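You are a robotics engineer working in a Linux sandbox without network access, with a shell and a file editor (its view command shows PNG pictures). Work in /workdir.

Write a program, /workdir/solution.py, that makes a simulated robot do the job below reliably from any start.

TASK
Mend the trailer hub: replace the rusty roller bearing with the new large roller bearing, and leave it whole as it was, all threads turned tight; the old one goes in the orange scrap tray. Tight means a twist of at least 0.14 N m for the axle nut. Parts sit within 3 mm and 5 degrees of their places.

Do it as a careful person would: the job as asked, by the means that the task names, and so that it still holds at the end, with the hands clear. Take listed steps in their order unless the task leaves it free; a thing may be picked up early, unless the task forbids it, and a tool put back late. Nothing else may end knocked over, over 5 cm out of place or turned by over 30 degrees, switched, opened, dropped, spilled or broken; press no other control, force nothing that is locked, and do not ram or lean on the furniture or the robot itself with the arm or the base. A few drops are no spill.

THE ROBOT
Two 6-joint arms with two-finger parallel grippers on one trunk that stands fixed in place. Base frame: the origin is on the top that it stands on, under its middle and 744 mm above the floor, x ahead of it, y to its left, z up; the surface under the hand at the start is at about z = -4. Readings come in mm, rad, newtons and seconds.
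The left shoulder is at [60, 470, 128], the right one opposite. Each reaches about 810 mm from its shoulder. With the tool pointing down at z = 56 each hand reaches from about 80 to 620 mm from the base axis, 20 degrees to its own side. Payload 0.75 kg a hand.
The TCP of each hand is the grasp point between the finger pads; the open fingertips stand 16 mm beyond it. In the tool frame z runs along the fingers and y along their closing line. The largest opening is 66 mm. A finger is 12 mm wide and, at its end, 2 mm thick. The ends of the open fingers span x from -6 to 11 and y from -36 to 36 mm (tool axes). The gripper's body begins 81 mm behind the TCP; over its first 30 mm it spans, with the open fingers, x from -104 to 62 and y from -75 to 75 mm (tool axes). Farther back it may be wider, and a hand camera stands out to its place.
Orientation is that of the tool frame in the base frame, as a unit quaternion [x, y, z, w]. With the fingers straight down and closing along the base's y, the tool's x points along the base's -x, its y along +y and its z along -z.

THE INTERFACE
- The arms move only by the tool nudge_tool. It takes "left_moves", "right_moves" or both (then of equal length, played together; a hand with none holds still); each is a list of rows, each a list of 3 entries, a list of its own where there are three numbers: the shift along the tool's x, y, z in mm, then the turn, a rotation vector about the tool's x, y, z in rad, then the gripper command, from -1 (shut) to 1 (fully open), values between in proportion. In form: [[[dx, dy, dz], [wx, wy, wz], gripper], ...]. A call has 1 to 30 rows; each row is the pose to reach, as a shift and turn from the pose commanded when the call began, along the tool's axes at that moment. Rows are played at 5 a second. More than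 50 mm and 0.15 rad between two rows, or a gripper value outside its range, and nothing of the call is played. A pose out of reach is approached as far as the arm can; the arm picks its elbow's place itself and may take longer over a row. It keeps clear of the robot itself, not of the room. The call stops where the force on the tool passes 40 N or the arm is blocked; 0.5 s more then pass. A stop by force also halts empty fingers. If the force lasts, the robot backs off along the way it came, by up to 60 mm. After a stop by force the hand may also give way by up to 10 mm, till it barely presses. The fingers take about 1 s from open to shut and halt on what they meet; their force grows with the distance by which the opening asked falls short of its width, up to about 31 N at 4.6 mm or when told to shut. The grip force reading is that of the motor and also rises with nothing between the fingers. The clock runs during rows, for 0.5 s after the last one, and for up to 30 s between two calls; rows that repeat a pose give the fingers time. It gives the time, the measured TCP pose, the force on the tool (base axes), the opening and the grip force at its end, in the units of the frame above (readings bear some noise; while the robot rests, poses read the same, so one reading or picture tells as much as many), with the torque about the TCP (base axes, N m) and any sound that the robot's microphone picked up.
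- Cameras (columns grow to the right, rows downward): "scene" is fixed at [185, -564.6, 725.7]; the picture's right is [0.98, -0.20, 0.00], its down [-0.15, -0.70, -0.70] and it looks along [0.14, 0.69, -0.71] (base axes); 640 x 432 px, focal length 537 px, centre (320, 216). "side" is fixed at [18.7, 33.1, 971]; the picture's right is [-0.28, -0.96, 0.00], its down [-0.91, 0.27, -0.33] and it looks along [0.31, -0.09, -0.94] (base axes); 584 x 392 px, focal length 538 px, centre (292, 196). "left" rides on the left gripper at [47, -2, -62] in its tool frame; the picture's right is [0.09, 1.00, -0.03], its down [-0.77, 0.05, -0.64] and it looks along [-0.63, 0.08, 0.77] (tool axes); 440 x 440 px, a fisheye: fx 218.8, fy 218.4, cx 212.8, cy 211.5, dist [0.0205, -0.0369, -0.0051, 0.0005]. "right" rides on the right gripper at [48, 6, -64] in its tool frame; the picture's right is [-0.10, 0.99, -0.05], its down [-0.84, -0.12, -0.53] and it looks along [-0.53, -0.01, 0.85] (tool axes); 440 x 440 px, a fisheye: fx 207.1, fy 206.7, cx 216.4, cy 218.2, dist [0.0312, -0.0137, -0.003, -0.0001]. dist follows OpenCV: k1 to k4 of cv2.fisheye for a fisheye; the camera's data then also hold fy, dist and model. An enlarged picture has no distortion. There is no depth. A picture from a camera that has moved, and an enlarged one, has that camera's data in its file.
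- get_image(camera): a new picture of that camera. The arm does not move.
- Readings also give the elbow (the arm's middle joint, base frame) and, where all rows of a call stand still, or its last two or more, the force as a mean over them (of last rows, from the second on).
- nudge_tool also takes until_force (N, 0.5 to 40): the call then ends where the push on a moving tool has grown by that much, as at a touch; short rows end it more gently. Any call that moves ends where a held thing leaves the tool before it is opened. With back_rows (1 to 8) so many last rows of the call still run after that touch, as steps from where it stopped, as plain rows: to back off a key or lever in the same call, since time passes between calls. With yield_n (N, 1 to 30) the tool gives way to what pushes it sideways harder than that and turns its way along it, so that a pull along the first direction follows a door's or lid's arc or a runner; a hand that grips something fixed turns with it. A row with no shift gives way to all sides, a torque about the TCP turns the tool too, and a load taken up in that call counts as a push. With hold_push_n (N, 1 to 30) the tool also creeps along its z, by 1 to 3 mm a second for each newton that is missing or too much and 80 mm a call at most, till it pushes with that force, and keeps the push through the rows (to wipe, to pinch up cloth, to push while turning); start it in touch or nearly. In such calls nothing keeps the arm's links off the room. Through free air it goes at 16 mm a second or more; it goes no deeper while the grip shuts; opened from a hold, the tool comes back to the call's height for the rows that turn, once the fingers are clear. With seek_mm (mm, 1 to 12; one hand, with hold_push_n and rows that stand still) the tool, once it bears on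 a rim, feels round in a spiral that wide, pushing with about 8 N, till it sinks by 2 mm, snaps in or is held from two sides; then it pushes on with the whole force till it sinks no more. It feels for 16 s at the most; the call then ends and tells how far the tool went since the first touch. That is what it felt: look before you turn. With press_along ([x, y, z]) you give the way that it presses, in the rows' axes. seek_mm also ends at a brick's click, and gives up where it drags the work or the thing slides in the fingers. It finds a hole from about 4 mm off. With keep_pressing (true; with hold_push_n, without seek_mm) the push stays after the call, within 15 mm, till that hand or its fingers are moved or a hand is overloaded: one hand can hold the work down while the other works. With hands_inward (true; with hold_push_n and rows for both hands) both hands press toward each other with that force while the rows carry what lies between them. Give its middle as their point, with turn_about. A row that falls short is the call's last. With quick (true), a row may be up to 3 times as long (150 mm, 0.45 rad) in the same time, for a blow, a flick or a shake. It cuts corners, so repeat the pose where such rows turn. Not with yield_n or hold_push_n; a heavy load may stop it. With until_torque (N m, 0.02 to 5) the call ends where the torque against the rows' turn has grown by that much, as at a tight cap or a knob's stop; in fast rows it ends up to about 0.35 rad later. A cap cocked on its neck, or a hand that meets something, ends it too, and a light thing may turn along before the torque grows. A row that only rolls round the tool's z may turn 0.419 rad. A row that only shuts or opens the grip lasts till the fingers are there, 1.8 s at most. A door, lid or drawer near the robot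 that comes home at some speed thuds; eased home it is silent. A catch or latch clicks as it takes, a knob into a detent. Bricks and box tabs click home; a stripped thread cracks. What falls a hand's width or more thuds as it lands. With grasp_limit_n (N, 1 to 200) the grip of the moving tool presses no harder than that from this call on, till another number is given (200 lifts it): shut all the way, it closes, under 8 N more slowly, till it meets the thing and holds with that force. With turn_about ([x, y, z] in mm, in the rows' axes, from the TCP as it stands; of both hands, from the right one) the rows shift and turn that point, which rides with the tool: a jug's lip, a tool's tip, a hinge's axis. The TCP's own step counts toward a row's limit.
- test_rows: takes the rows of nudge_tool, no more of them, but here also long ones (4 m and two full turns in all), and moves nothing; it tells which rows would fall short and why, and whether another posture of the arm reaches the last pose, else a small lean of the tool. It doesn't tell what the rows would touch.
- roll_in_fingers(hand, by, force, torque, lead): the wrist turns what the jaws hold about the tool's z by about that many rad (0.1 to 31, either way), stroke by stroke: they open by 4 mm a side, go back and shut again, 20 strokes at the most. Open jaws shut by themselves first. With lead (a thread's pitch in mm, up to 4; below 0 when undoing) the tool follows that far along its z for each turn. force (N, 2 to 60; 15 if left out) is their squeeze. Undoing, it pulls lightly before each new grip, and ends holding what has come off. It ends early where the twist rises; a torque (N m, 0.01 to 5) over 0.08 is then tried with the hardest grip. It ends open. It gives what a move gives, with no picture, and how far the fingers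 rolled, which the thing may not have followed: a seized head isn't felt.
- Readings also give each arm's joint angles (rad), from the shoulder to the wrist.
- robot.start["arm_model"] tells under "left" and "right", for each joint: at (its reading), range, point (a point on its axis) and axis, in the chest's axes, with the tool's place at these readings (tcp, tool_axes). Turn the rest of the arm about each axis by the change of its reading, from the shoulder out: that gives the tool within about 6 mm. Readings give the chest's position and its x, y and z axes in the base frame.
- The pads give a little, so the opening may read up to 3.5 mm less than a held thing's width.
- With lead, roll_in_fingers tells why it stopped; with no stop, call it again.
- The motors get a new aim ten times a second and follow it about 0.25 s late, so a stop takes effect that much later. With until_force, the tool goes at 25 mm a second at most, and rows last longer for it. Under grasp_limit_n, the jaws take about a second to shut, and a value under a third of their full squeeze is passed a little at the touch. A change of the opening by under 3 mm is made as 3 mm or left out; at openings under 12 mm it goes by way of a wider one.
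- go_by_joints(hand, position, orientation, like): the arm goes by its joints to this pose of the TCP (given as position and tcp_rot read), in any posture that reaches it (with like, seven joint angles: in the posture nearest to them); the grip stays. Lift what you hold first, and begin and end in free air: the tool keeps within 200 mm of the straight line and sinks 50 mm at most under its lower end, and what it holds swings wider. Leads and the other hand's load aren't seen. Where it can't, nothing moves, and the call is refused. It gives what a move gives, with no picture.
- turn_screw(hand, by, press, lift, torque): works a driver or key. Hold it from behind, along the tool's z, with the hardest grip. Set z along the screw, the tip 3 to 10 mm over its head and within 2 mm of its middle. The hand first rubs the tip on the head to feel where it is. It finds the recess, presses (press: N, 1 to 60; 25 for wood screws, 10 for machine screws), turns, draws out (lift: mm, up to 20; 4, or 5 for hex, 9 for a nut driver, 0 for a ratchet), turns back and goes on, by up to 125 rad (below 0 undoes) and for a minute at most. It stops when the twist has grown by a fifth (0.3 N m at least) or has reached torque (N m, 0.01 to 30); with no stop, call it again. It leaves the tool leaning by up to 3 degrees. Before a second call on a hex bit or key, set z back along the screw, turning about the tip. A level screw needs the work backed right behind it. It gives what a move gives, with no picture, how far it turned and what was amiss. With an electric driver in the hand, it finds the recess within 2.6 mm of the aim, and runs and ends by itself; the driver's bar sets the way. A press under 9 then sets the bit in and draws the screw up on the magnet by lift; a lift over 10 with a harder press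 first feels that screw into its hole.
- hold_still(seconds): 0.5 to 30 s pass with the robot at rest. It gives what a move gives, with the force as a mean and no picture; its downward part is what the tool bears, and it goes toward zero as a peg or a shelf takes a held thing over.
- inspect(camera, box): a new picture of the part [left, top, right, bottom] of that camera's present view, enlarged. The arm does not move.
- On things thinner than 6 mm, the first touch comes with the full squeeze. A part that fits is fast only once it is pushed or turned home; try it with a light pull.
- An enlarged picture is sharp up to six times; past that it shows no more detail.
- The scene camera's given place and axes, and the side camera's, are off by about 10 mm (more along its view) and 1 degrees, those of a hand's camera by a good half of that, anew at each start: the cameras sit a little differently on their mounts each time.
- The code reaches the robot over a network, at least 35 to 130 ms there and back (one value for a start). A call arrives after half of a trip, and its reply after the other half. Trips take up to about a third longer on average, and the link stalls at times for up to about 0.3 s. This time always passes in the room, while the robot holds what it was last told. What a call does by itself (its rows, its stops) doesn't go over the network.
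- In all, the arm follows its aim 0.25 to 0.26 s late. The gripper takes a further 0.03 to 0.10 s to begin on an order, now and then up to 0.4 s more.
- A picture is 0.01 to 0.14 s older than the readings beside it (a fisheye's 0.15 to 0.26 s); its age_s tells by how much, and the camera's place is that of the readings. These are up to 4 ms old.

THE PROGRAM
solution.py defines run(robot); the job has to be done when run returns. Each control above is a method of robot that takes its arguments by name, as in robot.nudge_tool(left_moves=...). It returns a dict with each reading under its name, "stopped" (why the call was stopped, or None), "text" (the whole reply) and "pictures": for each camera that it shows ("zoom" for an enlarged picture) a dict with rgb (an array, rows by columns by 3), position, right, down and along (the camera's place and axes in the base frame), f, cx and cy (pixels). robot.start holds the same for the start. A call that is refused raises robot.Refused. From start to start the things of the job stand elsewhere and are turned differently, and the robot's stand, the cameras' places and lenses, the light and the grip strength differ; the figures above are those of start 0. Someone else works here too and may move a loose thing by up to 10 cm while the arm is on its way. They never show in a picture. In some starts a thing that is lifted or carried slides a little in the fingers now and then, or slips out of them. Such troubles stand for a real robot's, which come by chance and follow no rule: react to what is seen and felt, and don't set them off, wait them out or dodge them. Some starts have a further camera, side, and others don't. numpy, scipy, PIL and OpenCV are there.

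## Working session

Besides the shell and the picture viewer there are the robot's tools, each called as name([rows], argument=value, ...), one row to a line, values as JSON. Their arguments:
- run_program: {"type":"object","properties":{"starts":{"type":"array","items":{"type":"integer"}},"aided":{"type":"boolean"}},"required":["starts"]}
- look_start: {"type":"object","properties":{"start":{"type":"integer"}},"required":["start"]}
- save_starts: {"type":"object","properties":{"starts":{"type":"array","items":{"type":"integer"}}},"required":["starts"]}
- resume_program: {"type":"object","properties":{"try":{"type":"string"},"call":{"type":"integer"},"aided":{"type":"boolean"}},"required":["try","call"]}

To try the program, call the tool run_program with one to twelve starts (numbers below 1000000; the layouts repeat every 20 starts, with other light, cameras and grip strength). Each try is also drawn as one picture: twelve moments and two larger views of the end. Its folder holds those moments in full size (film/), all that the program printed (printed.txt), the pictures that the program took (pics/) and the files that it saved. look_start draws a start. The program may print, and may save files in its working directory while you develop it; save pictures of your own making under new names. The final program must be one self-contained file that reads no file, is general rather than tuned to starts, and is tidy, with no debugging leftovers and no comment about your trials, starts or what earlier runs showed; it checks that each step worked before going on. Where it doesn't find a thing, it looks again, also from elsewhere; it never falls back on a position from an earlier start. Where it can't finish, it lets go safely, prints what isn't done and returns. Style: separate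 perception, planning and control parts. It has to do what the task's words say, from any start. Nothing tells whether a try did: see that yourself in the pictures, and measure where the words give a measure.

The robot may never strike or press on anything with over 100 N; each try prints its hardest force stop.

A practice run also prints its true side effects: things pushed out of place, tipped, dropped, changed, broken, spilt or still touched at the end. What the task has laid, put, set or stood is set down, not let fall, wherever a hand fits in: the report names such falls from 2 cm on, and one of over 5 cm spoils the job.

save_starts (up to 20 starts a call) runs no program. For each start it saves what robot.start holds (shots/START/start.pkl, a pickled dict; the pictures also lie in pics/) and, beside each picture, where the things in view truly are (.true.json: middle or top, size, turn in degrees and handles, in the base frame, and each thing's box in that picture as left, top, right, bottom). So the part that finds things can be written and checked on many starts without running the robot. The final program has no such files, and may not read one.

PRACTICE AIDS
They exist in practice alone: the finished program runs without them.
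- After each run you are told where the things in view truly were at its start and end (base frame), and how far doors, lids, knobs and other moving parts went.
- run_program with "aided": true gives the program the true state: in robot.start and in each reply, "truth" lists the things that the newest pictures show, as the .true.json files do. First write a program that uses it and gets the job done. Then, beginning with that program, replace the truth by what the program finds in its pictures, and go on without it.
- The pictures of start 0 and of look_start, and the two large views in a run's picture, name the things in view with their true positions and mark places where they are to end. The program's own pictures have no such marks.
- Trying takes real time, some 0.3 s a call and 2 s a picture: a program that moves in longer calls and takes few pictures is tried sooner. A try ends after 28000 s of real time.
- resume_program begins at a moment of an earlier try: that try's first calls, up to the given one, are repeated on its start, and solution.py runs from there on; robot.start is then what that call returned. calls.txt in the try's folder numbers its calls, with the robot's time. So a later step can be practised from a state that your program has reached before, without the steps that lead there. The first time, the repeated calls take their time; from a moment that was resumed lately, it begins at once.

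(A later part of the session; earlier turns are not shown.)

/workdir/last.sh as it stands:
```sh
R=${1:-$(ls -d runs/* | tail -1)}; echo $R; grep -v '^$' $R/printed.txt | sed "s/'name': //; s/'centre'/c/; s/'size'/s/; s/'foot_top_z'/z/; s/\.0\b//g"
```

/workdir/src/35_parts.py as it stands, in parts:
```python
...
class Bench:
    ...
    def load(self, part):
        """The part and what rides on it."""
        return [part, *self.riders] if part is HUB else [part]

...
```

```bash
cd /workdir && cat src/10_geometry.py src/30_shapes.py
```

```text
"""Replace the rusty bearing of a trailer hub with two arms and their hand cameras.

The arms first calibrate themselves on the room. Then the dust cap, the axle nut and the
hub (with the small bearing and the washer riding on it) come off and are set aside, the
rusty bearing goes to the scrap tray, and everything goes back on over the new bearing.
Lengths are in mm, angles in rad, forces in N and torques in N m.
"""

import collections
import contextlib
import functools
import itertools
from dataclasses import dataclass, field

import cv2
import numpy as np
from scipy.spatial import KDTree
from scipy.spatial.transform import Rotation

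# =============================================================================
# Geometry and kinematics
# =============================================================================

UP = np.array([0.0, 0.0, 1.0])
HANDS = ("left", "right")
SIDE = {"left": 1.0, "right": -1.0}
FULL_OPENING = 66.0
FINGERTIP = 16.4  # how far the fingertips stand beyond the TCP
PAD_MIDDLE = 3.4  # where the fingertips' middle lies along the tool's x
PAD = np.array([PAD_MIDDLE, 0.0, FINGERTIP])


class Failure(Exception):
    """Something did not go as it should."""


def unit(v):
    v = np.asarray(v, float)
    return v / (np.linalg.norm(v, axis=-1, keepdims=True) + 1e-12)


def turn(rotation_vector):
    return Rotation.from_rotvec(rotation_vector).as_matrix()


def turn_of(matrix):
    return Rotation.from_matrix(matrix).as_rotvec()


def turn_onto(a, b):
    """The shortest rotation that takes direction a to direction b."""
    normal = np.cross(a, b)
    return turn(unit(normal) * np.arctan2(np.linalg.norm(normal), np.dot(a, b)))


def angle_between(a, b):
    return float(np.arctan2(np.linalg.norm(np.cross(a, b)), np.dot(a, b)))


def wrapped(angle, period=2 * np.pi):
    return (angle + period / 2) % period - period / 2


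@dataclass
class Pose:
    p: np.ndarray
    R: np.ndarray = field(default_factory=lambda: np.eye(3))

    def __post_init__(self):
        self.p = np.array(self.p, float)

    def __matmul__(self, other):
        return Pose(self.p + self.R @ other.p, self.R @ other.R)

    def inverse(self):
        return Pose(-self.R.T @ self.p, self.R.T)

    def apply(self, points):
        return np.asarray(points, float) @ self.R.T + self.p

    def shifted(self, by):
        return Pose(self.p + by, self.R)

    def at_height(self, z):
        return Pose([self.p[0], self.p[1], z], self.R)

    def turned(self, rotation_vector, about):
        R = turn(rotation_vector)
        return Pose(about + R @ (self.p - about), R @ self.R)

    @property
    def axis(self):
        return self.R[:, 2]

    @property
    def heading(self):
        """Its turn about the vertical, taken from the y axis (a tool's closing line)."""
        return np.arctan2(-self.R[0, 1], self.R[1, 1])

    @property
    def tilt(self):
        return angle_between(self.axis, UP)


def tool_axes(heading, lean=0.0, sway=0.0):
    """Fingers down, the camera facing `heading`; `lean` swings the fingertips that way."""
    return turn(heading * UP) @ turn([sway, 0, 0]) @ turn([0, -lean, 0]) @ np.diag([-1.0, 1.0, -1.0])


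def tool_at(point, heading, lean=0.0):
    """The tool's pose with the middle of its fingertips at the point."""
    R = tool_axes(heading, lean)
    return Pose(point - R @ PAD, R)


def finger_wedges(opening):
    """Each finger as a wedge: the points p of the tool's frame with normals @ p < reaches."""
    for side in (-1, 1):
        normals = np.array([[0, -side, 0], [0, 0, 1], [0, side, 0.36], [1, 0, 0.28], [-1, 0, 0.22]])
        yield normals, normals @ (PAD + [0, side * opening / 2, 0]) + [0, 0, 2, 5.2, 5.2]


def ring(radius, z, angles=np.linspace(0, 2 * np.pi, 24, endpoint=False)):
    angles = np.asarray(angles, float)
    return np.column_stack([radius * np.cos(angles), radius * np.sin(angles), np.full(len(angles), z)])


def lattice(reach, step):
    """Shifts that fill a box with these half sizes."""
    lines = [np.arange(-np.ceil(r / step), np.ceil(r / step) + 1) * step for r in reach]
    return np.stack(np.meshgrid(*lines), -1).reshape(-1, 3)


def level_distance(a, b):
    return np.linalg.norm(np.asarray(a)[..., :2] - np.asarray(b)[..., :2], axis=-1)


def nearest_rotation(matrix):
    u, _, vt = np.linalg.svd(matrix)
    return u @ vt


class Chain:
    """The six turning joints of one arm, as the robot's own model gives them."""

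    def __init__(self, model, chest):
        self.joints = [j for j, (low, high) in enumerate(model["range"]) if high > low]
        self.reference = np.array(model["at"])[self.joints]
        self.limits = np.array(model["range"])[self.joints]
        self.points = np.array(model["point"])[self.joints] + chest
        self.axes = unit(np.array(model["axis"])[self.joints])
        self.tool = Pose(np.array(model["tcp"]) + chest,
                         nearest_rotation(np.array(model["tool_axes"]).T))
        self.shoulder = self.points[1]

    def forward(self, q):
        """The tool's pose and the Jacobian at these joint angles."""
        link, points, axes = Pose(np.zeros(3)), [], []
        turns = turn(self.axes * (q - self.reference)[:, None])
        for point, axis, R in zip(self.points, self.axes, turns):
            points.append(link.apply(point))
            axes.append(link.R @ axis)
            link = link @ Pose(point - R @ point, R)
        tool = link @ self.tool
        return tool, np.vstack([np.cross(axes, tool.p - np.array(points)).T, np.array(axes).T])

    def solve(self, goal, q):
        """Joint angles near q that give the pose, or None if it is out of reach."""
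        q = np.array(q, float)
        for _ in range(40):
            tool, jacobian = self.forward(q)
            miss = np.r_[goal.p - tool.p, turn_of(goal.R @ tool.R.T)]
            if np.abs(miss[:3]).max() < 1e-3 and np.abs(miss[3:]).max() < 1e-5:
                return q
            step = np.linalg.lstsq(jacobian, miss, rcond=None)[0]
            q += step * min(1.0, 0.4 / np.abs(step).max())
        return None


def gauss_newton(residual, x, rounds, step=1e-3):
    """Minimise the squares of residual(x); gives x and its covariance."""
    x = np.array(x, float)
    for _ in range(rounds):
        r = residual(x)
        jacobian = np.array([(residual(x + step * e) - r) / step for e in np.eye(len(x))]).T
        covariance = np.linalg.inv(jacobian.T @ jacobian + 1e-9 * np.eye(len(x)))
        x -= covariance @ jacobian.T @ r
    return x, covariance


# =============================================================================
# Perception: fitting the outlines of turned parts to pictures
# =============================================================================


class Shape:
    """A turned part. Its outline lists (radius, height, marks) once round the section.

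    The mark "o" tells that this corner shows as a circle. Of the face from it to the next
    corner, "|" tells that it shows against the background, "*" that it has the part's paint.
    """

    GRID = 8      # cells per mm of the section's raster
    PERIOD = 0.0  # the turn after which it looks the same again; zero if it is round

    def __init__(self, paint, outline):
        self.paint, self.outline = paint, outline
        self.corners = np.array([corner[:2] for corner in outline], float)
        self.radius, self.height = self.corners.max(0)
        section = np.zeros((int(self.height * self.GRID) + 8, int(self.radius * self.GRID) + 4), np.uint8)
        cv2.fillPoly(section, [np.round(self.corners * self.GRID + [0, 4]).astype(np.int32)], 1)
        self.section = cv2.erode(section, np.ones((5, 5), np.uint8)) > 0
        rings, painted = [], []
        for a, b, (_, _, marks) in zip(self.corners, np.roll(self.corners, -1, 0), outline):
            count = int(np.linalg.norm(b - a) / 5) + 1
            for r, z in a + (np.arange(count)[:, None] + 0.5) / count * (b - a):
                rings.append(ring(r, z))
                painted.append("*" in marks)
        self.skin, self.painted = np.vstack(rings), np.repeat(painted, len(rings[0]))

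    def contains(self, points):
        rows, columns = self.section.shape
        row = np.clip(np.round(points[..., 2] * self.GRID) + 4, 0, rows - 1)
        column = np.minimum(np.round(np.hypot(points[..., 0], points[..., 1]) * self.GRID), columns - 1)
        return self.section[row.astype(int), column.astype(int)]

    def edges(self, eye):
        """Points on the edges that may show from the eye, and the edges' directions."""
        points, directions = [np.zeros((0, 3))], [np.zeros((0, 3))]
        for k, (r, z, marks) in enumerate(self.outline):
            if "o" in marks:
                angles = np.linspace(0, 2 * np.pi, 60, endpoint=False)
                points.append(ring(r, z, angles))
                directions.append(ring(1, 0, angles + np.pi / 2))
            if "|" in marks:
                r2, z2 = self.corners[(k + 1) % len(self.corners)]
                grazing = (r + (r2 - r) * (eye[2] - z) / (z2 - z)) / max(np.hypot(*eye[:2]), 1e-6)
                for side in (-1, 1) if abs(grazing) < 0.95 else ():
                    angle = np.arctan2(eye[1], eye[0]) + side * np.arccos(grazing)
                    a, b = ring(r, z, [angle]), ring(r2, z2, [angle])
                    points.append(a + np.linspace(0.15, 0.85, 6)[:, None] * (b - a))
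                    directions.append(np.repeat(unit(b - a), 6, axis=0))
        return np.vstack(points), np.vstack(directions)


class NutShape(Shape):
    """A turned part with six flats; a corner lies on its x axis."""

    PERIOD = np.pi / 3

    def __init__(self, paint, outline):
        super().__init__(paint, outline)
        self.skin[:, :2] /= np.maximum(self._beyond_flats(self.skin), 1)[:, None]

    def _beyond_flats(self, points):
        normals = ring(1, 0, np.radians([30, 90, 150]))
        return np.abs(points @ normals.T).max(-1) / (self.radius * np.cos(np.pi / 6))

    def contains(self, points):
        return super().contains(points) & (self._beyond_flats(points) < 0.97)

    def edges(self, eye):
        low, high = (ring(self.radius, z, np.arange(6) * self.PERIOD) for z in (0.5, self.height - 0.5))
        a, b = np.vstack([low, high, low]), np.vstack([np.roll(low, 1, 0), np.roll(high, 1, 0), high])
        points, directions = super().edges(eye)
        return (np.vstack([points] + [a + part * (b - a) for part in np.linspace(0.15, 0.85, 7)]),
                np.vstack([directions] + [unit(b - a)] * 7))


class HubShape(Shape):
    """A turned part with four wheel studs, one of them on its x axis."""

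    PERIOD = np.pi / 2
    STUD_CIRCLE, STUD_RADIUS, STUD_TOP = 40.9, 3.6, 35.0

    def __init__(self, paint, outline):
        super().__init__(paint, outline)
        middles = ring(self.STUD_CIRCLE, 0, np.arange(4) * self.PERIOD)
        self.stud_tops = np.vstack([ring(self.STUD_RADIUS, self.STUD_TOP) + middle for middle in middles])
        self.skin = np.vstack([self.skin, self.stud_tops])
        self.painted = np.zeros(len(self.skin), bool)

    def edges(self, eye):
        points, directions = super().edges(eye)
        return np.vstack([points, self.stud_tops]), np.vstack([directions] + [np.cross(UP, ring(1, 0))] * 4)


@dataclass
class Body:
    """A shape at a pose (that of the middle of its foot) and at the size of this start."""
    shape: Shape
    pose: Pose
    scale: float

    def place(self, points):
        return self.pose.apply(np.asarray(points, float) * self.scale)

    def own(self, points):
        return self.pose.inverse().apply(points) / self.scale

    def at(self, pose):
        return Body(self.shape, pose, self.scale)

    def shifted(self, by):
        return self.at(self.pose.shifted(by))

    def turned(self, rotation_vector, about=None):
        return self.at(self.pose.turned(rotation_vector, self.middle if about is None else about))

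    @property
    def middle(self):
        return self.place(UP * self.shape.height / 2)

    @property
    def radius(self):
        return self.shape.radius * self.scale

    @property
    def skin(self):
        return self.place(self.shape.skin)

    def hull(self, margin):
        """Points all round it, about so far off."""
        outward = self.skin[::2] - self.middle
        return self.middle + outward + margin * unit(outward)

    def heights(self):
        """The z of its lowest and of its highest point."""
        r, z = self.shape.corners.T * self.scale
        along, across = self.pose.p[2] + z * self.pose.axis[2], r * np.sin(self.pose.tilt)
        return (along - across).min(), (along + across).max()


def in_sight(view, points, bodies):
    """Which points are in the picture and hidden by none of the bodies or fingers."""
    seen = view.shows(points) & ~behind_fingers(view, points, 1.5)
    steps = np.r_[np.arange(0.5, 8, 0.5), np.arange(8, 150, 2.0)]
    to_eye = view.pose.p - points
    distance = np.linalg.norm(to_eye, axis=1)
    way = points[:, None] + unit(to_eye)[:, None] * np.minimum(steps, distance[:, None])[..., None]
    for body in bodies:
        seen &= ~body.shape.contains(body.own(way)).any(1)
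    return seen


def visible_edges(view, body, others):
    """The body's edge points that the view shows (own axes), and their normals in the picture."""
    points, directions = body.shape.edges(body.own(view.pose.p))
    seen = in_sight(view, body.place(points), [body, *others])
    points, directions = points[seen], directions[seen]
    along = unit(view.project(body.place(points + 0.1 * directions)) - view.project(body.place(points)))
    return points, along[:, ::-1] * [1, -1]


def slopes(view, blur):
    """The picture's colour gradients: three channels across, then three down."""
    image = cv2.GaussianBlur(16 * np.sqrt(view.rgb.astype(np.float32) + 8), (0, 0), blur)
    gain = blur / 3.2
    return [cv2.Sobel(image, cv2.CV_32F, *order, scale=gain) for order in ((1, 0), (0, 1))]


def edge_strength(gradients, pixels, normals):
    """How strongly the picture changes across the edges, less what it does along them."""
    gx, gy = (sample(g, pixels) for g in gradients)
    nx, ny = normals[..., :1].astype(np.float32), normals[..., 1:].astype(np.float32)
    across = np.linalg.norm(gx * nx + gy * ny, axis=-1)
    along = np.linalg.norm(gx * ny - gy * nx, axis=-1)
    return across, np.maximum(across - 2 * along, 0)


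def nearest_edges(gradients, pixels, normals, span):
    """The offset along each normal to the likeliest edge, and how sure that edge is (0 to 1)."""
    offsets = np.arange(-np.ceil(span) - 1, np.ceil(span) + 2)
    across, clean = edge_strength(gradients, pixels[:, None] + offsets[:, None] * normals[:, None],
                                  normals[:, None])
    before, here, after = across[:, :-2], across[:, 1:-1], across[:, 2:]
    sureness = ((here >= before) & (here > after)) * clean[:, 1:-1] ** 2 / (clean[:, 1:-1] ** 2 + 50)
    fine = offsets[1:-1] + np.clip(0.5 * (before - after) / np.minimum(before - 2 * here + after, -1e-6), -1, 1)
    pick = np.arange(len(pixels)), (sureness * np.exp(-(fine / span) ** 2)).argmax(1)
    return fine[pick], sureness[pick]


def fit_bodies(views, build, doubt, others=()):
    """Find the x for which the edges of the bodies build(x) lie on those of the pictures.

    `doubt` tells how far each entry of x may lie from zero. Gives the bodies, and the
    share of their edge points that the pictures bear out.
    """
    x, doubt = np.zeros(len(doubt)), np.array(doubt, float)
    for reach in (2.5, 1.8, 1.2, 0.8, 0.5, 0.5):
        bodies, found, support = build(x), [], []
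        for view, (k, body) in itertools.product(views, enumerate(bodies)):
            points, normals = visible_edges(view, body, [*bodies[:k], *bodies[k + 1:], *others])
            if len(points):
                pixels = view.project(body.place(points))
                span = max(2.0, reach * view.pixels_per_mm(body.middle))
                offsets, sureness = nearest_edges(slopes(view, 1.2), pixels, normals, span)
                weights = np.sqrt(sureness / (1 + (2 * offsets / span) ** 2)) / (1.5 * span)
                found.append((view, k, points, normals, pixels + offsets[:, None] * normals, weights))
                support += list(sureness)

        def residual(y):
            moved = build(y)
            return np.concatenate([y / doubt] + [
                weights * np.sum((view.project(moved[k].place(points)) - goal) * normals, 1)
                for view, k, points, normals, goal, weights in found])

        x = gauss_newton(residual, x, 2)[0]
    return build(x), sum(support) / max(len(support), 40)


def fit_pose(views, body, doubt, others=(), axes=np.eye(3)):
    """Fit a body's pose. `doubt` gives mm along and degrees about the axes."""
    bodies, support = fit_bodies(
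        views, lambda x: [body.turned(axes @ np.radians(x[3:])).shifted(axes @ x[:3])], doubt, others)
    return bodies[0], support


def edge_scores(view, body, shifts, blur, others):
    """For trial shifts of the body: how well its edges show (0 to 1)."""
    points, normals = visible_edges(view, body, others)
    gradients = slopes(view, max(1, round(blur * view.pixels_per_mm(body.middle))))
    scores = []
    for some in np.array_split(shifts, len(shifts) // 1500 + 1):
        clean = edge_strength(gradients, view.project(body.place(points) + some[:, None]), normals)[1]
        scores.append((clean / (clean + 15)).sum(1) / max(len(points), 40))
    return np.concatenate(scores)


def paint_scores(view, body, shifts, others):
    """For trial shifts of the body: how much of its paint shows on it, and how much around it."""
    if body.shape.paint is None:
        return np.ones(len(shifts)), np.ones(len(shifts))
    painted = body.skin[body.shape.painted]
    painted = painted[in_sight(view, painted, [body, *others])]
    outward = ring(1, 0) @ turn_onto(UP, unit(view.pose.p - body.middle)).T
    around = body.middle + outward * (((body.skin - body.middle) @ outward.T).max(0) + 4)[:, None]
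    paint = paint_map(view, body.shape.paint)
    return [sample(paint, view.project(points + shifts[:, None])).sum(1) / max(len(points), 8)
            for points in (painted, around)]


def best_trials(views, bodies, shifts, blur, others, count=1):
    """Try each of the bodies at each of the shifts; gives the best ones that lie apart."""
    scores = np.zeros((len(bodies), len(shifts)))
    for view, (k, body) in itertools.product(views, enumerate(bodies)):
        on, around = paint_scores(view, body, shifts, others)
        scores[k] += edge_scores(view, body, shifts, blur, others) + 0.4 * (on - around)
    best = []
    while len(best) < count and np.isfinite(scores.max()):
        k, j = np.unravel_index(scores.argmax(), scores.shape)
        best.append(bodies[k].shifted(shifts[j]))
        scores[:, np.linalg.norm(shifts - shifts[j], axis=1) < 6 * blur] = -np.inf
    return best


@dataclass
class Sighting:
    body: Body
    support: float  # the share of its edges that show
    paint: float    # the share of its painted faces that have the paint

    @property
    def sure(self):
        return self.support > 0.42 and self.paint > 0.25

    @property
    def worth(self):
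        return self.support + min(self.paint, 0.4)


def locate(views, bodies, shifts, step, doubt, others=(), axes=np.eye(3)):
    """Search for a part among trial poses and shifts that lie `step` apart, then fit it.

    The first of the bodies is the likeliest; another pose has to be clearly better.
    """
    sightings = []
    spin = min(bodies[0].shape.PERIOD / 2, np.radians(3 * doubt[5]))
    for body in [bodies[0], *best_trials(views, bodies, shifts, step / 2, others, 3)]:
        spins = [body.turned(body.pose.axis * angle) for angle in lattice([0, 0, spin], 0.08)[:, 2]]
        body = best_trials(views, spins, lattice([1, 1, 0], 1) * step / 3, 0.7, others)[0]
        body, support = fit_pose(views, body, doubt, others, axes)
        paint = np.mean([paint_scores(view, body, np.zeros((1, 3)), others)[0] for view in views])
        sightings.append(Sighting(body, support, paint))
    return max(sightings, key=lambda sighting: sighting.worth + 0.03 * (sighting is sightings[0]))
```

```bash
cd /workdir && cat src/20_views.py devhooks.py sum.sh seg.sh; cat tools/env.py
```

```text
# =============================================================================
# Perception: cameras and self-calibration
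# =============================================================================


class View:
    """One picture with its lens and its pose in the base frame."""

    def __init__(self, picture):
        self.rgb = np.ascontiguousarray(picture["rgb"], dtype=np.uint8)
        self.size = np.array(self.rgb.shape[1::-1])
        axes = np.column_stack([picture["right"], picture["down"], picture["along"]])
        self.pose = Pose(picture["position"], nearest_rotation(axes))
        self.focal = np.array([picture["f"], picture.get("fy", picture["f"])], float)
        self.centre = np.array([picture["cx"], picture["cy"]]) - 0.5
        self.dist = picture.get("dist") if picture.get("model") == "fisheye" else None
        self.gains = np.ones(3)  # what makes grey things look grey
        self.tool = None         # for a hand's camera: the pose of that hand ...
        self.opening = None      # ... and the opening of its fingers

    def _bend(self, angle):
        return 1 + sum(k * angle ** (2 * i + 2) for i, k in enumerate(self.dist))

    def project(self, points):
        v = (np.asarray(points, float) - self.pose.p) @ self.pose.R
        if self.dist is None:
            return v[..., :2] / np.maximum(v[..., 2:], 1e-3) * self.focal + self.centre
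        off = np.linalg.norm(v[..., :2], axis=-1, keepdims=True) + 1e-12
        angle = np.minimum(np.arctan2(off, v[..., 2:]), 1.35)
        return v[..., :2] / off * angle * self._bend(angle) * self.focal + self.centre

    def own_rays(self, pixels):
        """Directions of the pixels in the camera's own axes."""
        m = (np.asarray(pixels, float) - self.centre) / self.focal
        if self.dist is None:
            return unit(np.concatenate([m, np.ones_like(m[..., :1])], -1))
        bent = angle = np.linalg.norm(m, axis=-1, keepdims=True) + 1e-12
        for _ in range(8):
            angle = np.minimum(bent / self._bend(angle), 1.35)
        return np.concatenate([m / bent * np.sin(angle), np.cos(angle)], -1)

    def rays(self, pixels):
        return self.own_rays(pixels) @ self.pose.R.T

    def on_level(self, pixels, z):
        """Where the pixels' rays meet the level plane at height z."""
        rays = self.rays(pixels)
        return self.pose.p + rays * (z - self.pose.p[2]) / np.minimum(rays[..., 2:], -1e-3)

    def pixels_per_mm(self, point):
        return self.focal[0] / np.linalg.norm(point - self.pose.p)

    def shows(self, points, margin=3):
        """Which points lie in the picture."""
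        pixels = self.project(points)
        inside = np.all((pixels >= margin) & (pixels < self.size - margin), axis=-1)
        ahead = unit(np.asarray(points, float) - self.pose.p) @ self.pose.axis > 0.3
        if self.dist is not None:
            inside &= np.linalg.norm(pixels - self.centre, axis=-1) < 0.96 * self.focal[0] - margin
        return inside & ahead

    def box_around(self, points, pose):
        """The box that holds the points as seen from a pose; None if enlarging it gains nothing."""
        pixels = self.project((self.pose @ pose.inverse()).apply(points))
        low = np.clip(np.floor(pixels.min(0)), 0, self.size - 24)
        high = np.clip(np.ceil(pixels.max(0)), low + 24, self.size)
        return [int(v) for v in np.r_[low, high]] if max(high - low) < 1.35 * self.focal[0] else None


def sample(image, pixels):
    """Bilinear samples of an image at pixels of any shape (..., 2)."""
    flat = np.asarray(pixels, np.float32).reshape(-1, 2)
    rows = len(flat) // 1024 + 1
    grid = np.zeros((rows * 1024, 2), np.float32)
    grid[:len(flat)] = np.clip(flat, -1, 4000)
    values = cv2.remap(image, grid.reshape(rows, 1024, 2), None, cv2.INTER_LINEAR,
                       borderMode=cv2.BORDER_REPLICATE)
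    return values.reshape((-1,) + image.shape[2:])[:len(flat)].reshape(
        np.shape(pixels)[:-1] + image.shape[2:])


def white_balance(views):
    """The colour gains under which the nearly grey pixels of these pictures are grey."""
    pixels = np.vstack([view.rgb[::4, ::4].reshape(-1, 3) for view in views]).astype(float)
    tints = np.log(pixels[(pixels.min(1) > 70) & (pixels.max(1) < 245)])
    tints -= tints.mean(1, keepdims=True)
    cast = np.zeros(3)
    for _ in range(4):
        cast = np.vstack([cast, tints[np.linalg.norm(tints - cast, axis=1) < 0.1]]).mean(0)
    return np.exp(-cast)


# Hue and its tolerance in degrees, and the saturation from which on the hue counts.
PAINTS = {"red": (-4, 16, 0.25), "orange": (25, 12, 0.35), "brass": (54, 18, 0.18),
          "rust": (20, 16, 0.2), "mat": (162, 45, 0.1)}


@functools.lru_cache(maxsize=8)
def paint_map(view, paint):
    """For each pixel, how well it has the paint (0 to 1)."""
    colours = cv2.GaussianBlur((view.rgb * view.gains / 255).astype(np.float32), (0, 0), 1.0)
    hue, saturation, value = cv2.split(cv2.cvtColor(colours, cv2.COLOR_RGB2HSV))
    wanted, tolerance, least = PAINTS[paint]
    return (np.exp(-(wrapped(hue - wanted, 360) / tolerance) ** 4)
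            * np.clip((saturation - least) / 0.08, 0, 1) * np.clip(value / 0.06 - 1, 0, 1))


def find_features(view):
    """SIFT features of a fisheye picture, found in an angle-true projection of it."""
    size, focal = 760, 330.0

    def directions(pixels):
        m = (pixels - size / 2) / focal
        off = np.linalg.norm(m, axis=-1, keepdims=True) + 1e-9
        angle = 2 * np.arctan(off / 2)
        return np.concatenate([m / off * np.sin(angle), np.cos(angle)], -1)

    far = view.pose.apply(1000 * directions(np.dstack(np.meshgrid(*[np.arange(size)] * 2))))
    grey = cv2.remap(cv2.cvtColor(view.rgb, cv2.COLOR_RGB2GRAY),
                     view.project(far).astype(np.float32), None, cv2.INTER_CUBIC)
    usable = view.shows(far, 6) & ~behind_fingers(view, far, 8.0)
    sift = cv2.SIFT_create(nfeatures=1200, contrastThreshold=0.012)
    points, descriptors = sift.detectAndCompute(grey, usable.astype(np.uint8))
    if descriptors is None:
        return np.zeros((0, 3)), np.zeros((0, 128), np.float32)
    descriptors = np.sqrt(descriptors / descriptors.sum(1, keepdims=True))
    return directions(np.array([p.pt for p in points]) - 0.25), descriptors


def match_features(a, b):
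    """Index pairs of descriptors that are each other's clear best match."""
    if min(len(a), len(b)) < 3:
        return np.zeros(0, int), np.zeros(0, int)
    distance = np.maximum(2 - 2 * a @ b.T, 0)
    best, rows = distance.argmin(1), np.arange(len(a))
    clear = distance[rows, best] < 0.55 * np.partition(distance, 1, axis=1)[:, 1]
    clear &= distance.argmin(0)[best] == rows
    return rows[clear], best[clear]


def behind_fingers(view, points, margin):
    """Which points a hand camera's own fingers may hide."""
    hidden = np.zeros(np.shape(points)[:-1], bool)
    if view.tool is None:
        return hidden
    to_tool = view.tool.inverse()
    eye = to_tool.apply(view.pose.p)
    ray = to_tool.apply(points) - eye
    for normals, reaches in finger_wedges(view.opening):
        rates = ray @ normals.T + 1e-9
        crossings = (reaches + margin - normals @ eye) / rates
        hidden |= np.where(rates < 0, crossings, 0).max(-1) < np.where(rates > 0, crossings, 1).min(-1)
    return hidden


@dataclass
class Shot:
    """A hand camera's picture with the arm's readings, for the calibration."""
    hand: str
    view: View
    chain: Chain
    q: np.ndarray


class Calibration:
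    """Finds the joints' zero errors and the cameras' true mounts from features of the room.

    Per hand the unknowns are six joint offsets, the camera's shift and turn on the
    tool, and a shift of the whole arm, each in units of its likely size.
    """

    SIZES = np.r_[0.006, 0.01, 0.01, 0.06, 0.06, 0.06, [5.0] * 3, [0.006] * 3, [8.0] * 3]

    def __init__(self, mounts):
        self.given_mounts = mounts
        self.x = np.zeros(2 * len(self.SIZES))
        self.shots, self.features = [], []
        self.pairs, self.rays = np.zeros((0, 2), int), np.zeros((0, 2, 3))
        self.covariance = np.eye(len(self.x))

    def add(self, shot):
        rays, descriptors = find_features(shot.view)
        for k, (other_rays, other_descriptors) in enumerate(self.features):
            if np.linalg.norm(shot.view.pose.p - self.shots[k].view.pose.p) < 25:
                continue
            mine, theirs = match_features(descriptors, other_descriptors)
            if len(mine) >= 12:
                self.pairs = np.vstack([self.pairs, np.tile([len(self.shots), k], (len(mine), 1))])
                self.rays = np.vstack([self.rays, np.stack([rays[mine], other_rays[theirs]], 1)])
        self.shots.append(shot)
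        self.features.append((rays, descriptors))

    def result(self, hand, x=None):
        """Joint offsets, camera mount and shift of one arm."""
        own = (self.x if x is None else x).reshape(2, -1)[HANDS.index(hand)] * self.SIZES
        given = self.given_mounts[hand]
        return own[:6], Pose(given.p + own[6:9], turn(own[9:12]) @ given.R), own[12:]

    def _sight_lines(self, x):
        results = {hand: self.result(hand, x) for hand in HANDS}
        cameras = []
        for shot in self.shots:
            offsets, mount, shift = results[shot.hand]
            cameras.append(shot.chain.forward(shot.q + offsets)[0].shifted(shift) @ mount)
        places = np.array([c.p for c in cameras])[self.pairs]
        axes = np.array([c.R for c in cameras])[self.pairs]
        return places, np.einsum("nkij,nkj->nki", axes, self.rays)

    def _misses(self, x):
        """By what angle each pair of matched sight lines misses meeting."""
        places, rays = self._sight_lines(x)
        base = unit(places[:, 1] - places[:, 0])
        a, b = np.cross(base, rays[:, 0]), np.cross(base, rays[:, 1])
        return np.sum(a * rays[:, 1], 1) / np.sqrt(np.sum(a * a + b * b, 1) + 1e-3)

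    def solve(self):
        for spread in (0.05, 0.03, 0.02, 0.01, 0.006, 0.003, 0.002, 0.0015, 0.0015, 0.0015):
            weight = 1 / (1 + (self._misses(self.x) / spread) ** 2) / spread
            self.x, self.covariance = gauss_newton(
                lambda x: np.r_[weight * self._misses(x), x], self.x, 1)

    def room_points(self):
        """The matched features' places, where the two sight lines cross well."""
        places, rays = self._sight_lines(self.x)
        normal = np.cross(rays[:, 0], rays[:, 1])
        sine = np.linalg.norm(normal, axis=1)
        depth = np.sum(np.cross(places[:, 1] - places[:, 0], rays[:, 1]) * normal, 1) / (sine ** 2 + 1e-9)
        good = (np.abs(self._misses(self.x)) < 0.002) & (sine > 0.15) & (depth > 80)
        return (places[:, 0] + rays[:, 0] * depth[:, None])[good]


# ---- development only ----
import pickle, base64, zlib, io, traceback, sys, time
np.set_printoptions(precision=1,suppress=True,linewidth=220)
DEV={'n':0,'views':[],'fits':[],'robot':None,'verbose':True,'truth':{}}
class _P(pickle.Pickler):
    def persistent_id(s,o):
        if o is DEV['robot'] and o is not None: return 'robot'
        if isinstance(o,type) and globals().get(o.__name__) is o and o.__module__==Pose.__module__: return 'class:'+o.__name__
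        if isinstance(o,(Part,Shape)):
            for k in 'CAP NUT WASHER SMALL HUB RUSTY NEW'.split():
                if o is globals()[k]: return 'class:'+k
                if o is globals()[k].shape: return 'shape:'+k
            if o is SPINDLE: return 'class:SPINDLE'
class _U(pickle.Unpickler):
    def persistent_load(s,p): return DEV['robot'] if p=='robot' else globals()[p[6:]].shape if p[0]=='s' else globals()[p[6:]]
def dumps(o):
    b=io.BytesIO();_P(b).dump(o);return b.getvalue()
def loads(b): return _U(io.BytesIO(b)).load()
def dump(name,o): open(name,'wb').write(dumps(o))
def resumed(robot):
    DEV['robot']=robot
    if globals().get('STATE'):
        DEV['n']=STATE_N
        return loads(zlib.decompress(base64.b64decode(STATE)))
def checkpoint(o,tag=''):
    dump(f"state_{DEV['n']}.pkl",o);print('CHECKPOINT',DEV['n'],tag)
_call=Rig.call
def _dev_call(s,name,**kw):
    r=_call(s,name,**kw);DEV['n']+=1;DEV['last']=r
    DEV.setdefault('log',[]).append((DEV['n'],name,kw,{k:v for k,v in r.items() if k!='pictures'},{h:(a.aim.copy(),a.q.copy()) for h,a in s.arms.items()}))
    if 'left_position' in r and name!='hold_still':
        for h,a in s.arms.items():
            if h+'_moves' in kw or kw.get('hand')==h:
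                P=a.pose;extra={k:v for k,v in r.items() if not k.startswith(('left_','right_','chest')) and 'joints allow' not in k and not k.startswith('stopped in') and k not in('text','t','pictures','truth','stops so far') and v is not None}
                if extra.get('stopped'): extra['stopped']=extra['stopped'].split('): ',1)[-1].split(';')[0][:70]
                if (DEV['verbose'] and not DEV.get('trim')) or extra: print(f"  [{DEV['n']}] {r['t']:.0f} {h[0]} {name[:2]}{len(kw.get(h+'_moves',[]))} tip={P.apply(PAD)} ax={np.degrees(P.axis[:2])} y={a.yaw(P):.2f} F={np.round(a.force).astype(int)} Tz={a.torque[2]} w={a.opening}",extra or '')
    return r
Rig.call=_dev_call
TRUE_NAMES={'dust cap':CAP,'axle nut':NUT,'axle washer':WASHER,'small roller bearing':SMALL,'trailer hub':HUB,'rusty roller bearing':RUSTY,'large roller bearing':NEW}
_look=Rig.look
def _dev_look(s,arm,*a,**k):
    v=_look(s,arm,*a,**k);v.n=DEV['n'];v.truth=DEV['last'].get('truth');v.name=arm.hand;v.k=len(DEV['views']);DEV['views'].append(v)
    if DEV['verbose']: truth(v)
    return v
Rig.look=_dev_look
def truth(v):
    out=[]
    for t in v.truth or []:
        if any(k in t['name'] for k in('fuse','leaflet')) or 'centre' not in t: continue
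        line=f"{t['name'].replace(' roller bearing','').split()[-1]} {t.get('centre')[:2]} z{t.get('foot_top_z')} y{t.get('yaw')} t{t.get('tilt')}".replace('.0','').replace(', ',',')
        if DEV['truth'].get(t['name'])!=line: out.append(line)
        DEV['truth'][t['name']]=line
    if out: print('   TRUTH',' | '.join(out))
def shape_name(shape): return next((p.name for p in TRUE_NAMES.values() if p.shape is shape),'spindle')
def told(b): return f"{shape_name(b.shape)} c={b.middle[:2]} z={b.heights()[0]:.1f} h={np.degrees(b.pose.heading):.0f} t={np.degrees(b.pose.tilt):.1f}"
_locate=locate
def locate(views,bodies,*a,**k):
    t=time.time();r=_locate(views,bodies,*a,**k);DEV['fits'].append(([getattr(v,'k',0) for v in views],[r.body],r.support))
    print(f"   SEE#{len(DEV['fits'])-1} {told(r.body)} d={r.body.middle-bodies[0].middle} sup={r.support:.2f} paint={r.paint:.2f} {'' if r.sure else 'UNSURE'} {time.time()-t:.1f}s");return r
_calibrate=calibrate
def calibrate(rig):
    v=DEV['verbose'];DEV['verbose']=0;c=_calibrate(rig);DEV['verbose']=v;print('calibrated',len(c.pairs));return c
_trim=Rig.trim
def _dev_trim(s,arm,place,point=PAD,*a,**k):
    n=DEV['n'];DEV['trim']=1;r=_trim(s,arm,place,point,*a,**k);DEV['trim']=0
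    if DEV['verbose'] and DEV['n']>n: print(f"     trim {DEV['n']-n} miss",arm.pose.apply(point)-place)
    return r
Rig.trim=_dev_trim
_run=globals().get('run')
def run(robot):
    try: experiment(robot,resumed(robot))
    except Exception: traceback.print_exc(file=sys.stdout)
    dump('views.pkl',DEV['views']);dump('log.pkl',DEV.get('log'));dump('fits.pkl',DEV['fits'])
    print('.'*10+'\n'*3200)
P=${1:-$(ls runs | tail -1 | cut -c1-3)}; for R in $(ls -d runs/$P*); do echo "== $R"; grep -E '^(CHECKPOINT|Mishap|DONE|GAVE|Traceback|[A-Za-z]*Error|Not|The hub)|thud|crack' $R/printed.txt | sed -E 's/CHECKPOINT //; s/take_off/-/; s/put_on/+/; s/(dust|axle) //; s/ bearing//; s/stopped in row.*hand\): //; s/^  (\[[0-9]+\]).*(thud|crack).*/\1\2/' | cut -c1-90 | tr '\n' ';' ; echo; done
# seg.sh run from to : log between checkpoints
bash last.sh runs/$1 | awk -v a="CHECKPOINT $2 " -v b="CHECKPOINT $3 " 'index($0,a)==1{f=1} index($0,b)==1{if(f)exit} f' | cut -c1-${4:-175}
import os
os.environ['OMP_NUM_THREADS']=os.environ['OPENBLAS_NUM_THREADS']='1'
import glob,time
for _f in sorted(glob.glob('src/*.py'))+['devhooks.py']: exec(compile(open(_f).read(),_f,'exec'))
def load(f): return loads(open(f,'rb').read())
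def sheet(ims,out='view/a.png',cols=4,labels=None,size=None):
    ims=[np.ascontiguousarray(i).copy() for i in ims]
    if size: ims=[cv2.resize(i,None,fx=size/max(i.shape[:2]),fy=size/max(i.shape[:2]),interpolation=cv2.INTER_AREA) for i in ims]
    h=max(i.shape[0] for i in ims);w=max(i.shape[1] for i in ims);cols=min(cols,len(ims));M=np.zeros((h*-(-len(ims)//cols),w*cols,3),np.uint8)
    for k,i in enumerate(ims):
        if labels is not None:
            cv2.putText(i,str(labels[k]),(3,14),0,0.45,(0,0,0),3);cv2.putText(i,str(labels[k]),(3,14),0,0.45,(255,255,0),1)
        M[k//cols*h:,k%cols*w:][:i.shape[0],:i.shape[1]]=i
    cv2.imwrite(out,M[...,::-1])
def overlay(v,bodies,others=(),col=(0,255,0),im=None):
    im=v.rgb.copy() if im is None else im
    for b in bodies:
        p,n=visible_edges(v,b,list(bodies)+list(others))
        for u in v.project(b.place(p)): cv2.circle(im,tuple(np.round(u*16).astype(int)),12,col,-1,cv2.LINE_AA,4)
    return im
```

```bash
cd /workdir && for s in 0 5 7; do echo "== $s"; awk '/CHECKPOINT.*put_on dust cap/{f=1} f' runs/054_start$s/printed.txt | grep -v '^\.\.\.' | grep -E '^\s+\[|CHECK|Mishap' | awk '/w=4[4-9]/||/heard|CHECK|Mishap/' | tail -32 | cut -c1-150 | awk 'NR>0' | tail -22; done; cat shots/0/pics/*scene.true.json | python3 -c "
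import json,sys
d=json.load(sys.stdin)
for t in (d if isinstance(d,list) else d['things']): print({k:v for k,v in t.items() if k not in ('box',)})"
```

```text
== 0
CHECKPOINT 600 put_on dust cap
  [610] 1084 r nu2 tip=[ 287.7 -138.9    6.3] ax=[-0.   0.2] y=-0.80 F=[0 0 2] Tz=-0.01 w=49.4 
  [611] 1086 r nu7 tip=[ 287.5 -138.6   29. ] ax=[0.2 0. ] y=-0.80 F=[ 0  0 -4] Tz=-0.04 w=49.4 
  [612] 1089 r nu9 tip=[ 287.2 -140.4  149.7] ax=[ 0.3 -0.2] y=-0.80 F=[ 0  0 -4] Tz=-0.03 w=49.4 
  [613] 1093 r nu19 tip=[347.1  -5.2 147.9] ax=[0.2 0.9] y=0.00 F=[ -6 -10  -4] Tz=0.0 w=49.4 
  [616] 1096 r nu3 tip=[349.1  -5.6 138.5] ax=[ 0.2 -0. ] y=0.01 F=[ -7 -11  -3] Tz=0.0 w=49.4 
  [620] 1100 r nu6 tip=[348.   -5.6 124.9] ax=[0.2 0.4] y=0.00 F=[ 7 11  2] Tz=-0.03 w=49.4 
  [621] 1101 r nu4 tip=[348.   -5.6 113.3] ax=[0.2 0.3] y=0.00 F=[ 6 11  2] Tz=0.0 w=49.4 
  [622] 1103 r nu5 tip=[348.2  -5.1 108. ] ax=[0.3 0.7] y=0.00 F=[ 7 10  4] Tz=0.03 w=49.4 
  [623] 1104 r nu2 tip=[348.1  -5.1 107.9] ax=[0.3 0.7] y=0.00 F=[4 5 7] Tz=0.01 w=49.4 
  [624] 1105 r nu2 tip=[348.   -5.  107.6] ax=[0.3 0.7] y=-0.00 F=[ 0  0 11] Tz=-0.01 w=49.4 
  [625] 1106 r nu2 tip=[347.9  -5.3 107.3] ax=[0.4 0.7] y=0.00 F=[ 9 13 20] Tz=-0.01 w=49.4 
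  [626] 1107 r nu2 tip=[348.1  -5.2 106.3] ax=[0.6 0.9] y=0.00 F=[ 9 15 19] Tz=0.0 w=49.4 {'heard': 'snap'}
  [627] 1108 r nu2 tip=[348.3  -4.7 106.6] ax=[0.5 1. ] y=0.00 F=[ -5  -8 -10] Tz=-0.04 w=49.4 
  [628] 1109 r nu2 tip=[348.2  -4.8 106.5] ax=[0.5 1. ] y=-0.00 F=[ 2  0 -2] Tz=-0.03 w=49.4 
  [629] 1110 r nu2 tip=[348.1  -4.9 106.4] ax=[0.5 1. ] y=-0.00 F=[5 6 8] Tz=0.03 w=49.4 
CHECKPOINT 640 end
== 5
  [614] 1007 r nu12 tip=[160.6  64.6 146.5] ax=[-0.8  2.4] y=-0.60 F=[2 4 2] Tz=-0.01 w=49.0 
  [615] 1010 r nu9 tip=[161.2  64.3  24.9] ax=[-0.7  2.1] y=-0.59 F=[0 3 2] Tz=-0.06 w=49.0 
  [618] 1013 r nu5 tip=[160.6  64.2  12.5] ax=[-1.2  3.3] y=-0.60 F=[ 1 10  0] Tz=0.01 w=49.0 
  [619] 1014 r nu5 tip=[160.8  64.6   7.4] ax=[-1.2  3.8] y=-0.59 F=[ 0 -2  7] Tz=0.04 w=49.0 
  [620] 1015 r nu2 tip=[161.1  65.4   7.4] ax=[-1.1  4. ] y=-0.59 F=[-1  3  0] Tz=0.02 w=49.0 
CHECKPOINT 624 put_on dust cap
  [634] 1031 r nu2 tip=[160.1  65.1   6.8] ax=[0.1 0.1] y=-0.40 F=[ 1  4 13] Tz=-0.05 w=48.7 
  [635] 1033 r nu7 tip=[160.3  66.2  32.1] ax=[0.3 0.6] y=-0.40 F=[-1 -2 -3] Tz=0.04 w=48.7 
  [636] 1035 r nu8 tip=[159.7  66.7 151.1] ax=[0.6 0.7] y=-0.40 F=[ -2 -12  -5] Tz=0.01 w=48.7 
  [637] 1038 r nu12 tip=[343.5  -8.2 151.2] ax=[0.4 0.8] y=-0.00 F=[-5 -7 -3] Tz=0.0 w=48.7 
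  [640] 1041 r nu4 tip=[346.6  -9.1 141.6] ax=[0.7 0.2] y=0.00 F=[-3 -5 -1] Tz=-0.03 w=48.7 
  [651] 1050 r nu5 tip=[345.2  -8.9 127.1] ax=[0.7 0.5] y=-0.00 F=[ 6 11  2] Tz=0.04 w=48.7 
  [652] 1052 r nu5 tip=[345.1  -8.9 116.1] ax=[0.8 0.7] y=0.00 F=[6 9 2] Tz=0.02 w=48.7 
  [653] 1054 r nu6 tip=[345.   -8.8 108. ] ax=[0.8 0.7] y=-0.00 F=[-5 -7  4] Tz=-0.05 w=48.7 
  [654] 1055 r nu2 tip=[345.   -8.9 108.1] ax=[0.9 0.8] y=-0.00 F=[ 4  9 12] Tz=0.0 w=48.7 
  [655] 1056 r nu2 tip=[344.7  -9.4 107.9] ax=[0.9 0.8] y=-0.00 F=[0 0 9] Tz=0.02 w=48.7 
  [656] 1057 r nu2 tip=[344.8  -9.3 107.8] ax=[1.1 1. ] y=-0.00 F=[ 5  6 16] Tz=0.02 w=48.7 
  [657] 1058 r nu2 tip=[344.6  -8.9 106.6] ax=[1.1 1.1] y=-0.00 F=[ 9 13 23] Tz=-0.05 w=48.7 {'heard': 'snap'}
  [658] 1059 r nu2 tip=[344.9  -9.  106.9] ax=[1.1 1.1] y=-0.00 F=[ -6  -8 -10] Tz=0.0 w=48.7 
  [659] 1060 r nu2 tip=[344.8  -9.1 106.9] ax=[1. 1.] y=-0.00 F=[ 1  0 -6] Tz=-0.02 w=48.7 
  [660] 1061 r nu2 tip=[344.7  -9.1 106.8] ax=[1. 1.] y=-0.00 F=[-1 -2  2] Tz=0.02 w=48.7 
CHECKPOINT 672 end
== 7
CHECKPOINT 528 put_on dust cap
  [540] 998 r nu2 tip=[ 346.2 -211.3    6.6] ax=[4.  2.3] y=-0.20 F=[0 0 8] Tz=-0.03 w=46.8 
  [541] 1000 r nu7 tip=[ 345.3 -211.9   29.2] ax=[3.8 2.4] y=-0.20 F=[-1  0 -4] Tz=0.02 w=46.8 
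  [542] 1003 r nu8 tip=[ 345.5 -211.9  142.8] ax=[3.5 2.2] y=-0.20 F=[-1  0 -2] Tz=-0.02 w=46.8 
  [543] 1006 r nu12 tip=[325.1 -63.7 144.8] ax=[2.8 4.4] y=0.00 F=[-3 -6 -3] Tz=-0.02 w=46.8 
  [546] 1009 r nu3 tip=[325.  -62.9 137.9] ax=[2.3 4.2] y=0.00 F=[-2 -2  0] Tz=-0.02 w=46.8 
  [549] 1012 r nu5 tip=[326.  -62.8 123.6] ax=[2.3 4.1] y=-0.00 F=[0 0 3] Tz=0.0 w=46.8 
  [550] 1014 r nu5 tip=[326.1 -62.5 110. ] ax=[2.3 4.2] y=-0.00 F=[1 1 2] Tz=0.0 w=46.8 
  [552] 1016 r nu5 tip=[326.2 -62.7 103.8] ax=[2.3 4. ] y=-0.00 F=[ 1  2 14] Tz=-0.05 w=46.8 
  [553] 1017 r nu2 tip=[326.1 -62.6 103.8] ax=[2.3 4. ] y=-0.00 F=[ 2  2 11] Tz=0.0 w=46.8 
  [554] 1018 r nu2 tip=[325.7 -63.  103.7] ax=[2.2 4. ] y=-0.00 F=[ 4  4 14] Tz=0.01 w=46.8 
  [555] 1019 r nu2 tip=[325.4 -63.5 103.8] ax=[2.2 4. ] y=0.00 F=[ 8 13 19] Tz=0.0 w=46.8 
  [556] 1020 r nu2 tip=[325.4 -63.8 102.5] ax=[2.3 4.2] y=0.01 F=[ 8 10 16] Tz=0.11 w=46.4 {'heard': 'snap'}
  [557] 1021 r nu2 tip=[325.4 -63.9 102.4] ax=[2.3 4.1] y=0.01 F=[-2 -3 -1] Tz=-0.04 w=46.0 
  [558] 1022 r nu2 tip=[325.4 -64.  102.4] ax=[2.3 4.1] y=0.01 F=[-3 -3 -8] Tz=-0.03 w=46.0 
  [559] 1023 r nu2 tip=[325.4 -64.  102.4] ax=[2.3 4.1] y=0.01 F=[ 0  0 -5] Tz=-0.02 w=46.0 
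CHECKPOINT 572 end
{'name': 'large roller bearing', 'centre': [280.0, -205.0, 4.0], 'size': [45.0, 45.0, 17.0], 'yaw': 168.0, 'tilt': 0, 'foot_top_z': [-4.0, 12.0]}
{'name': 'trailer hub', 'centre': [348.0, -7.0, 67.0], 'size': [108.0, 108.0, 55.0], 'yaw': -84.0, 'tilt': 0, 'foot_top_z': [40.0, 95.0]}
{'name': 'dust cap', 'centre': [348.0, -7.0, 114.0], 'size': [51.0, 51.0, 34.0], 'yaw': -84.0, 'tilt': 0, 'foot_top_z': [97.0, 131.0]}
{'name': 'scrap', 'top': [368.0, 259.0, 0.0], 'size': [107.0, 93.0], 'yaw': -74.0}
{'name': 'orange scrap tray', 'centre': [368.0, 259.0, 10.0], 'size': [112.0, 99.0, 30.0], 'yaw': -74.0, 'tilt': 0, 'foot_top_z': [-4.0, 25.0]}
{'name': 'trailer hub leaflet', 'centre': [585.0, 35.0, 127.0], 'size': [414.0, 190.0, 262.0], 'yaw': -82.0, 'tilt': 0, 'foot_top_z': [-4.0, 257.0]}
{'name': 'orange blade fuse', 'centre': [319.0, -362.0, 19.0], 'size': [28.0, 9.0, 32.0], 'yaw': -135.0, 'tilt': 0, 'foot_top_z': [3.0, 35.0]}
{'name': 'green blade fuse', 'centre': [349.0, -392.0, 19.0], 'size': [28.0, 9.0, 32.0], 'yaw': -135.0, 'tilt': 0, 'foot_top_z': [3.0, 35.0]}
{'name': 'green blade fuse', 'centre': [278.0, -404.0, 19.0], 'size': [28.0, 9.0, 32.0], 'yaw': -135.0, 'tilt': 0, 'foot_top_z': [3.0, 35.0]}
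{'name': 'yellow blade fuse', 'centre': [308.0, -434.0, 19.0], 'size': [28.0, 9.0, 32.0], 'yaw': -135.0, 'tilt': 0, 'foot_top_z': [3.0, 35.0]}
{'name': 'orange blade fuse', 'centre': [379.0, -421.0, 19.0], 'size': [28.0, 9.0, 32.0], 'yaw': -135.0, 'tilt': 0, 'foot_top_z': [3.0, 35.0]}
{'name': 'fuse stand', 'centre': [343.0, -428.0, 5.0], 'size': [115.0, 172.0, 19.0], 'yaw': -135.0, 'tilt': 0, 'foot_top_z': [-4.0, 15.0]}
```

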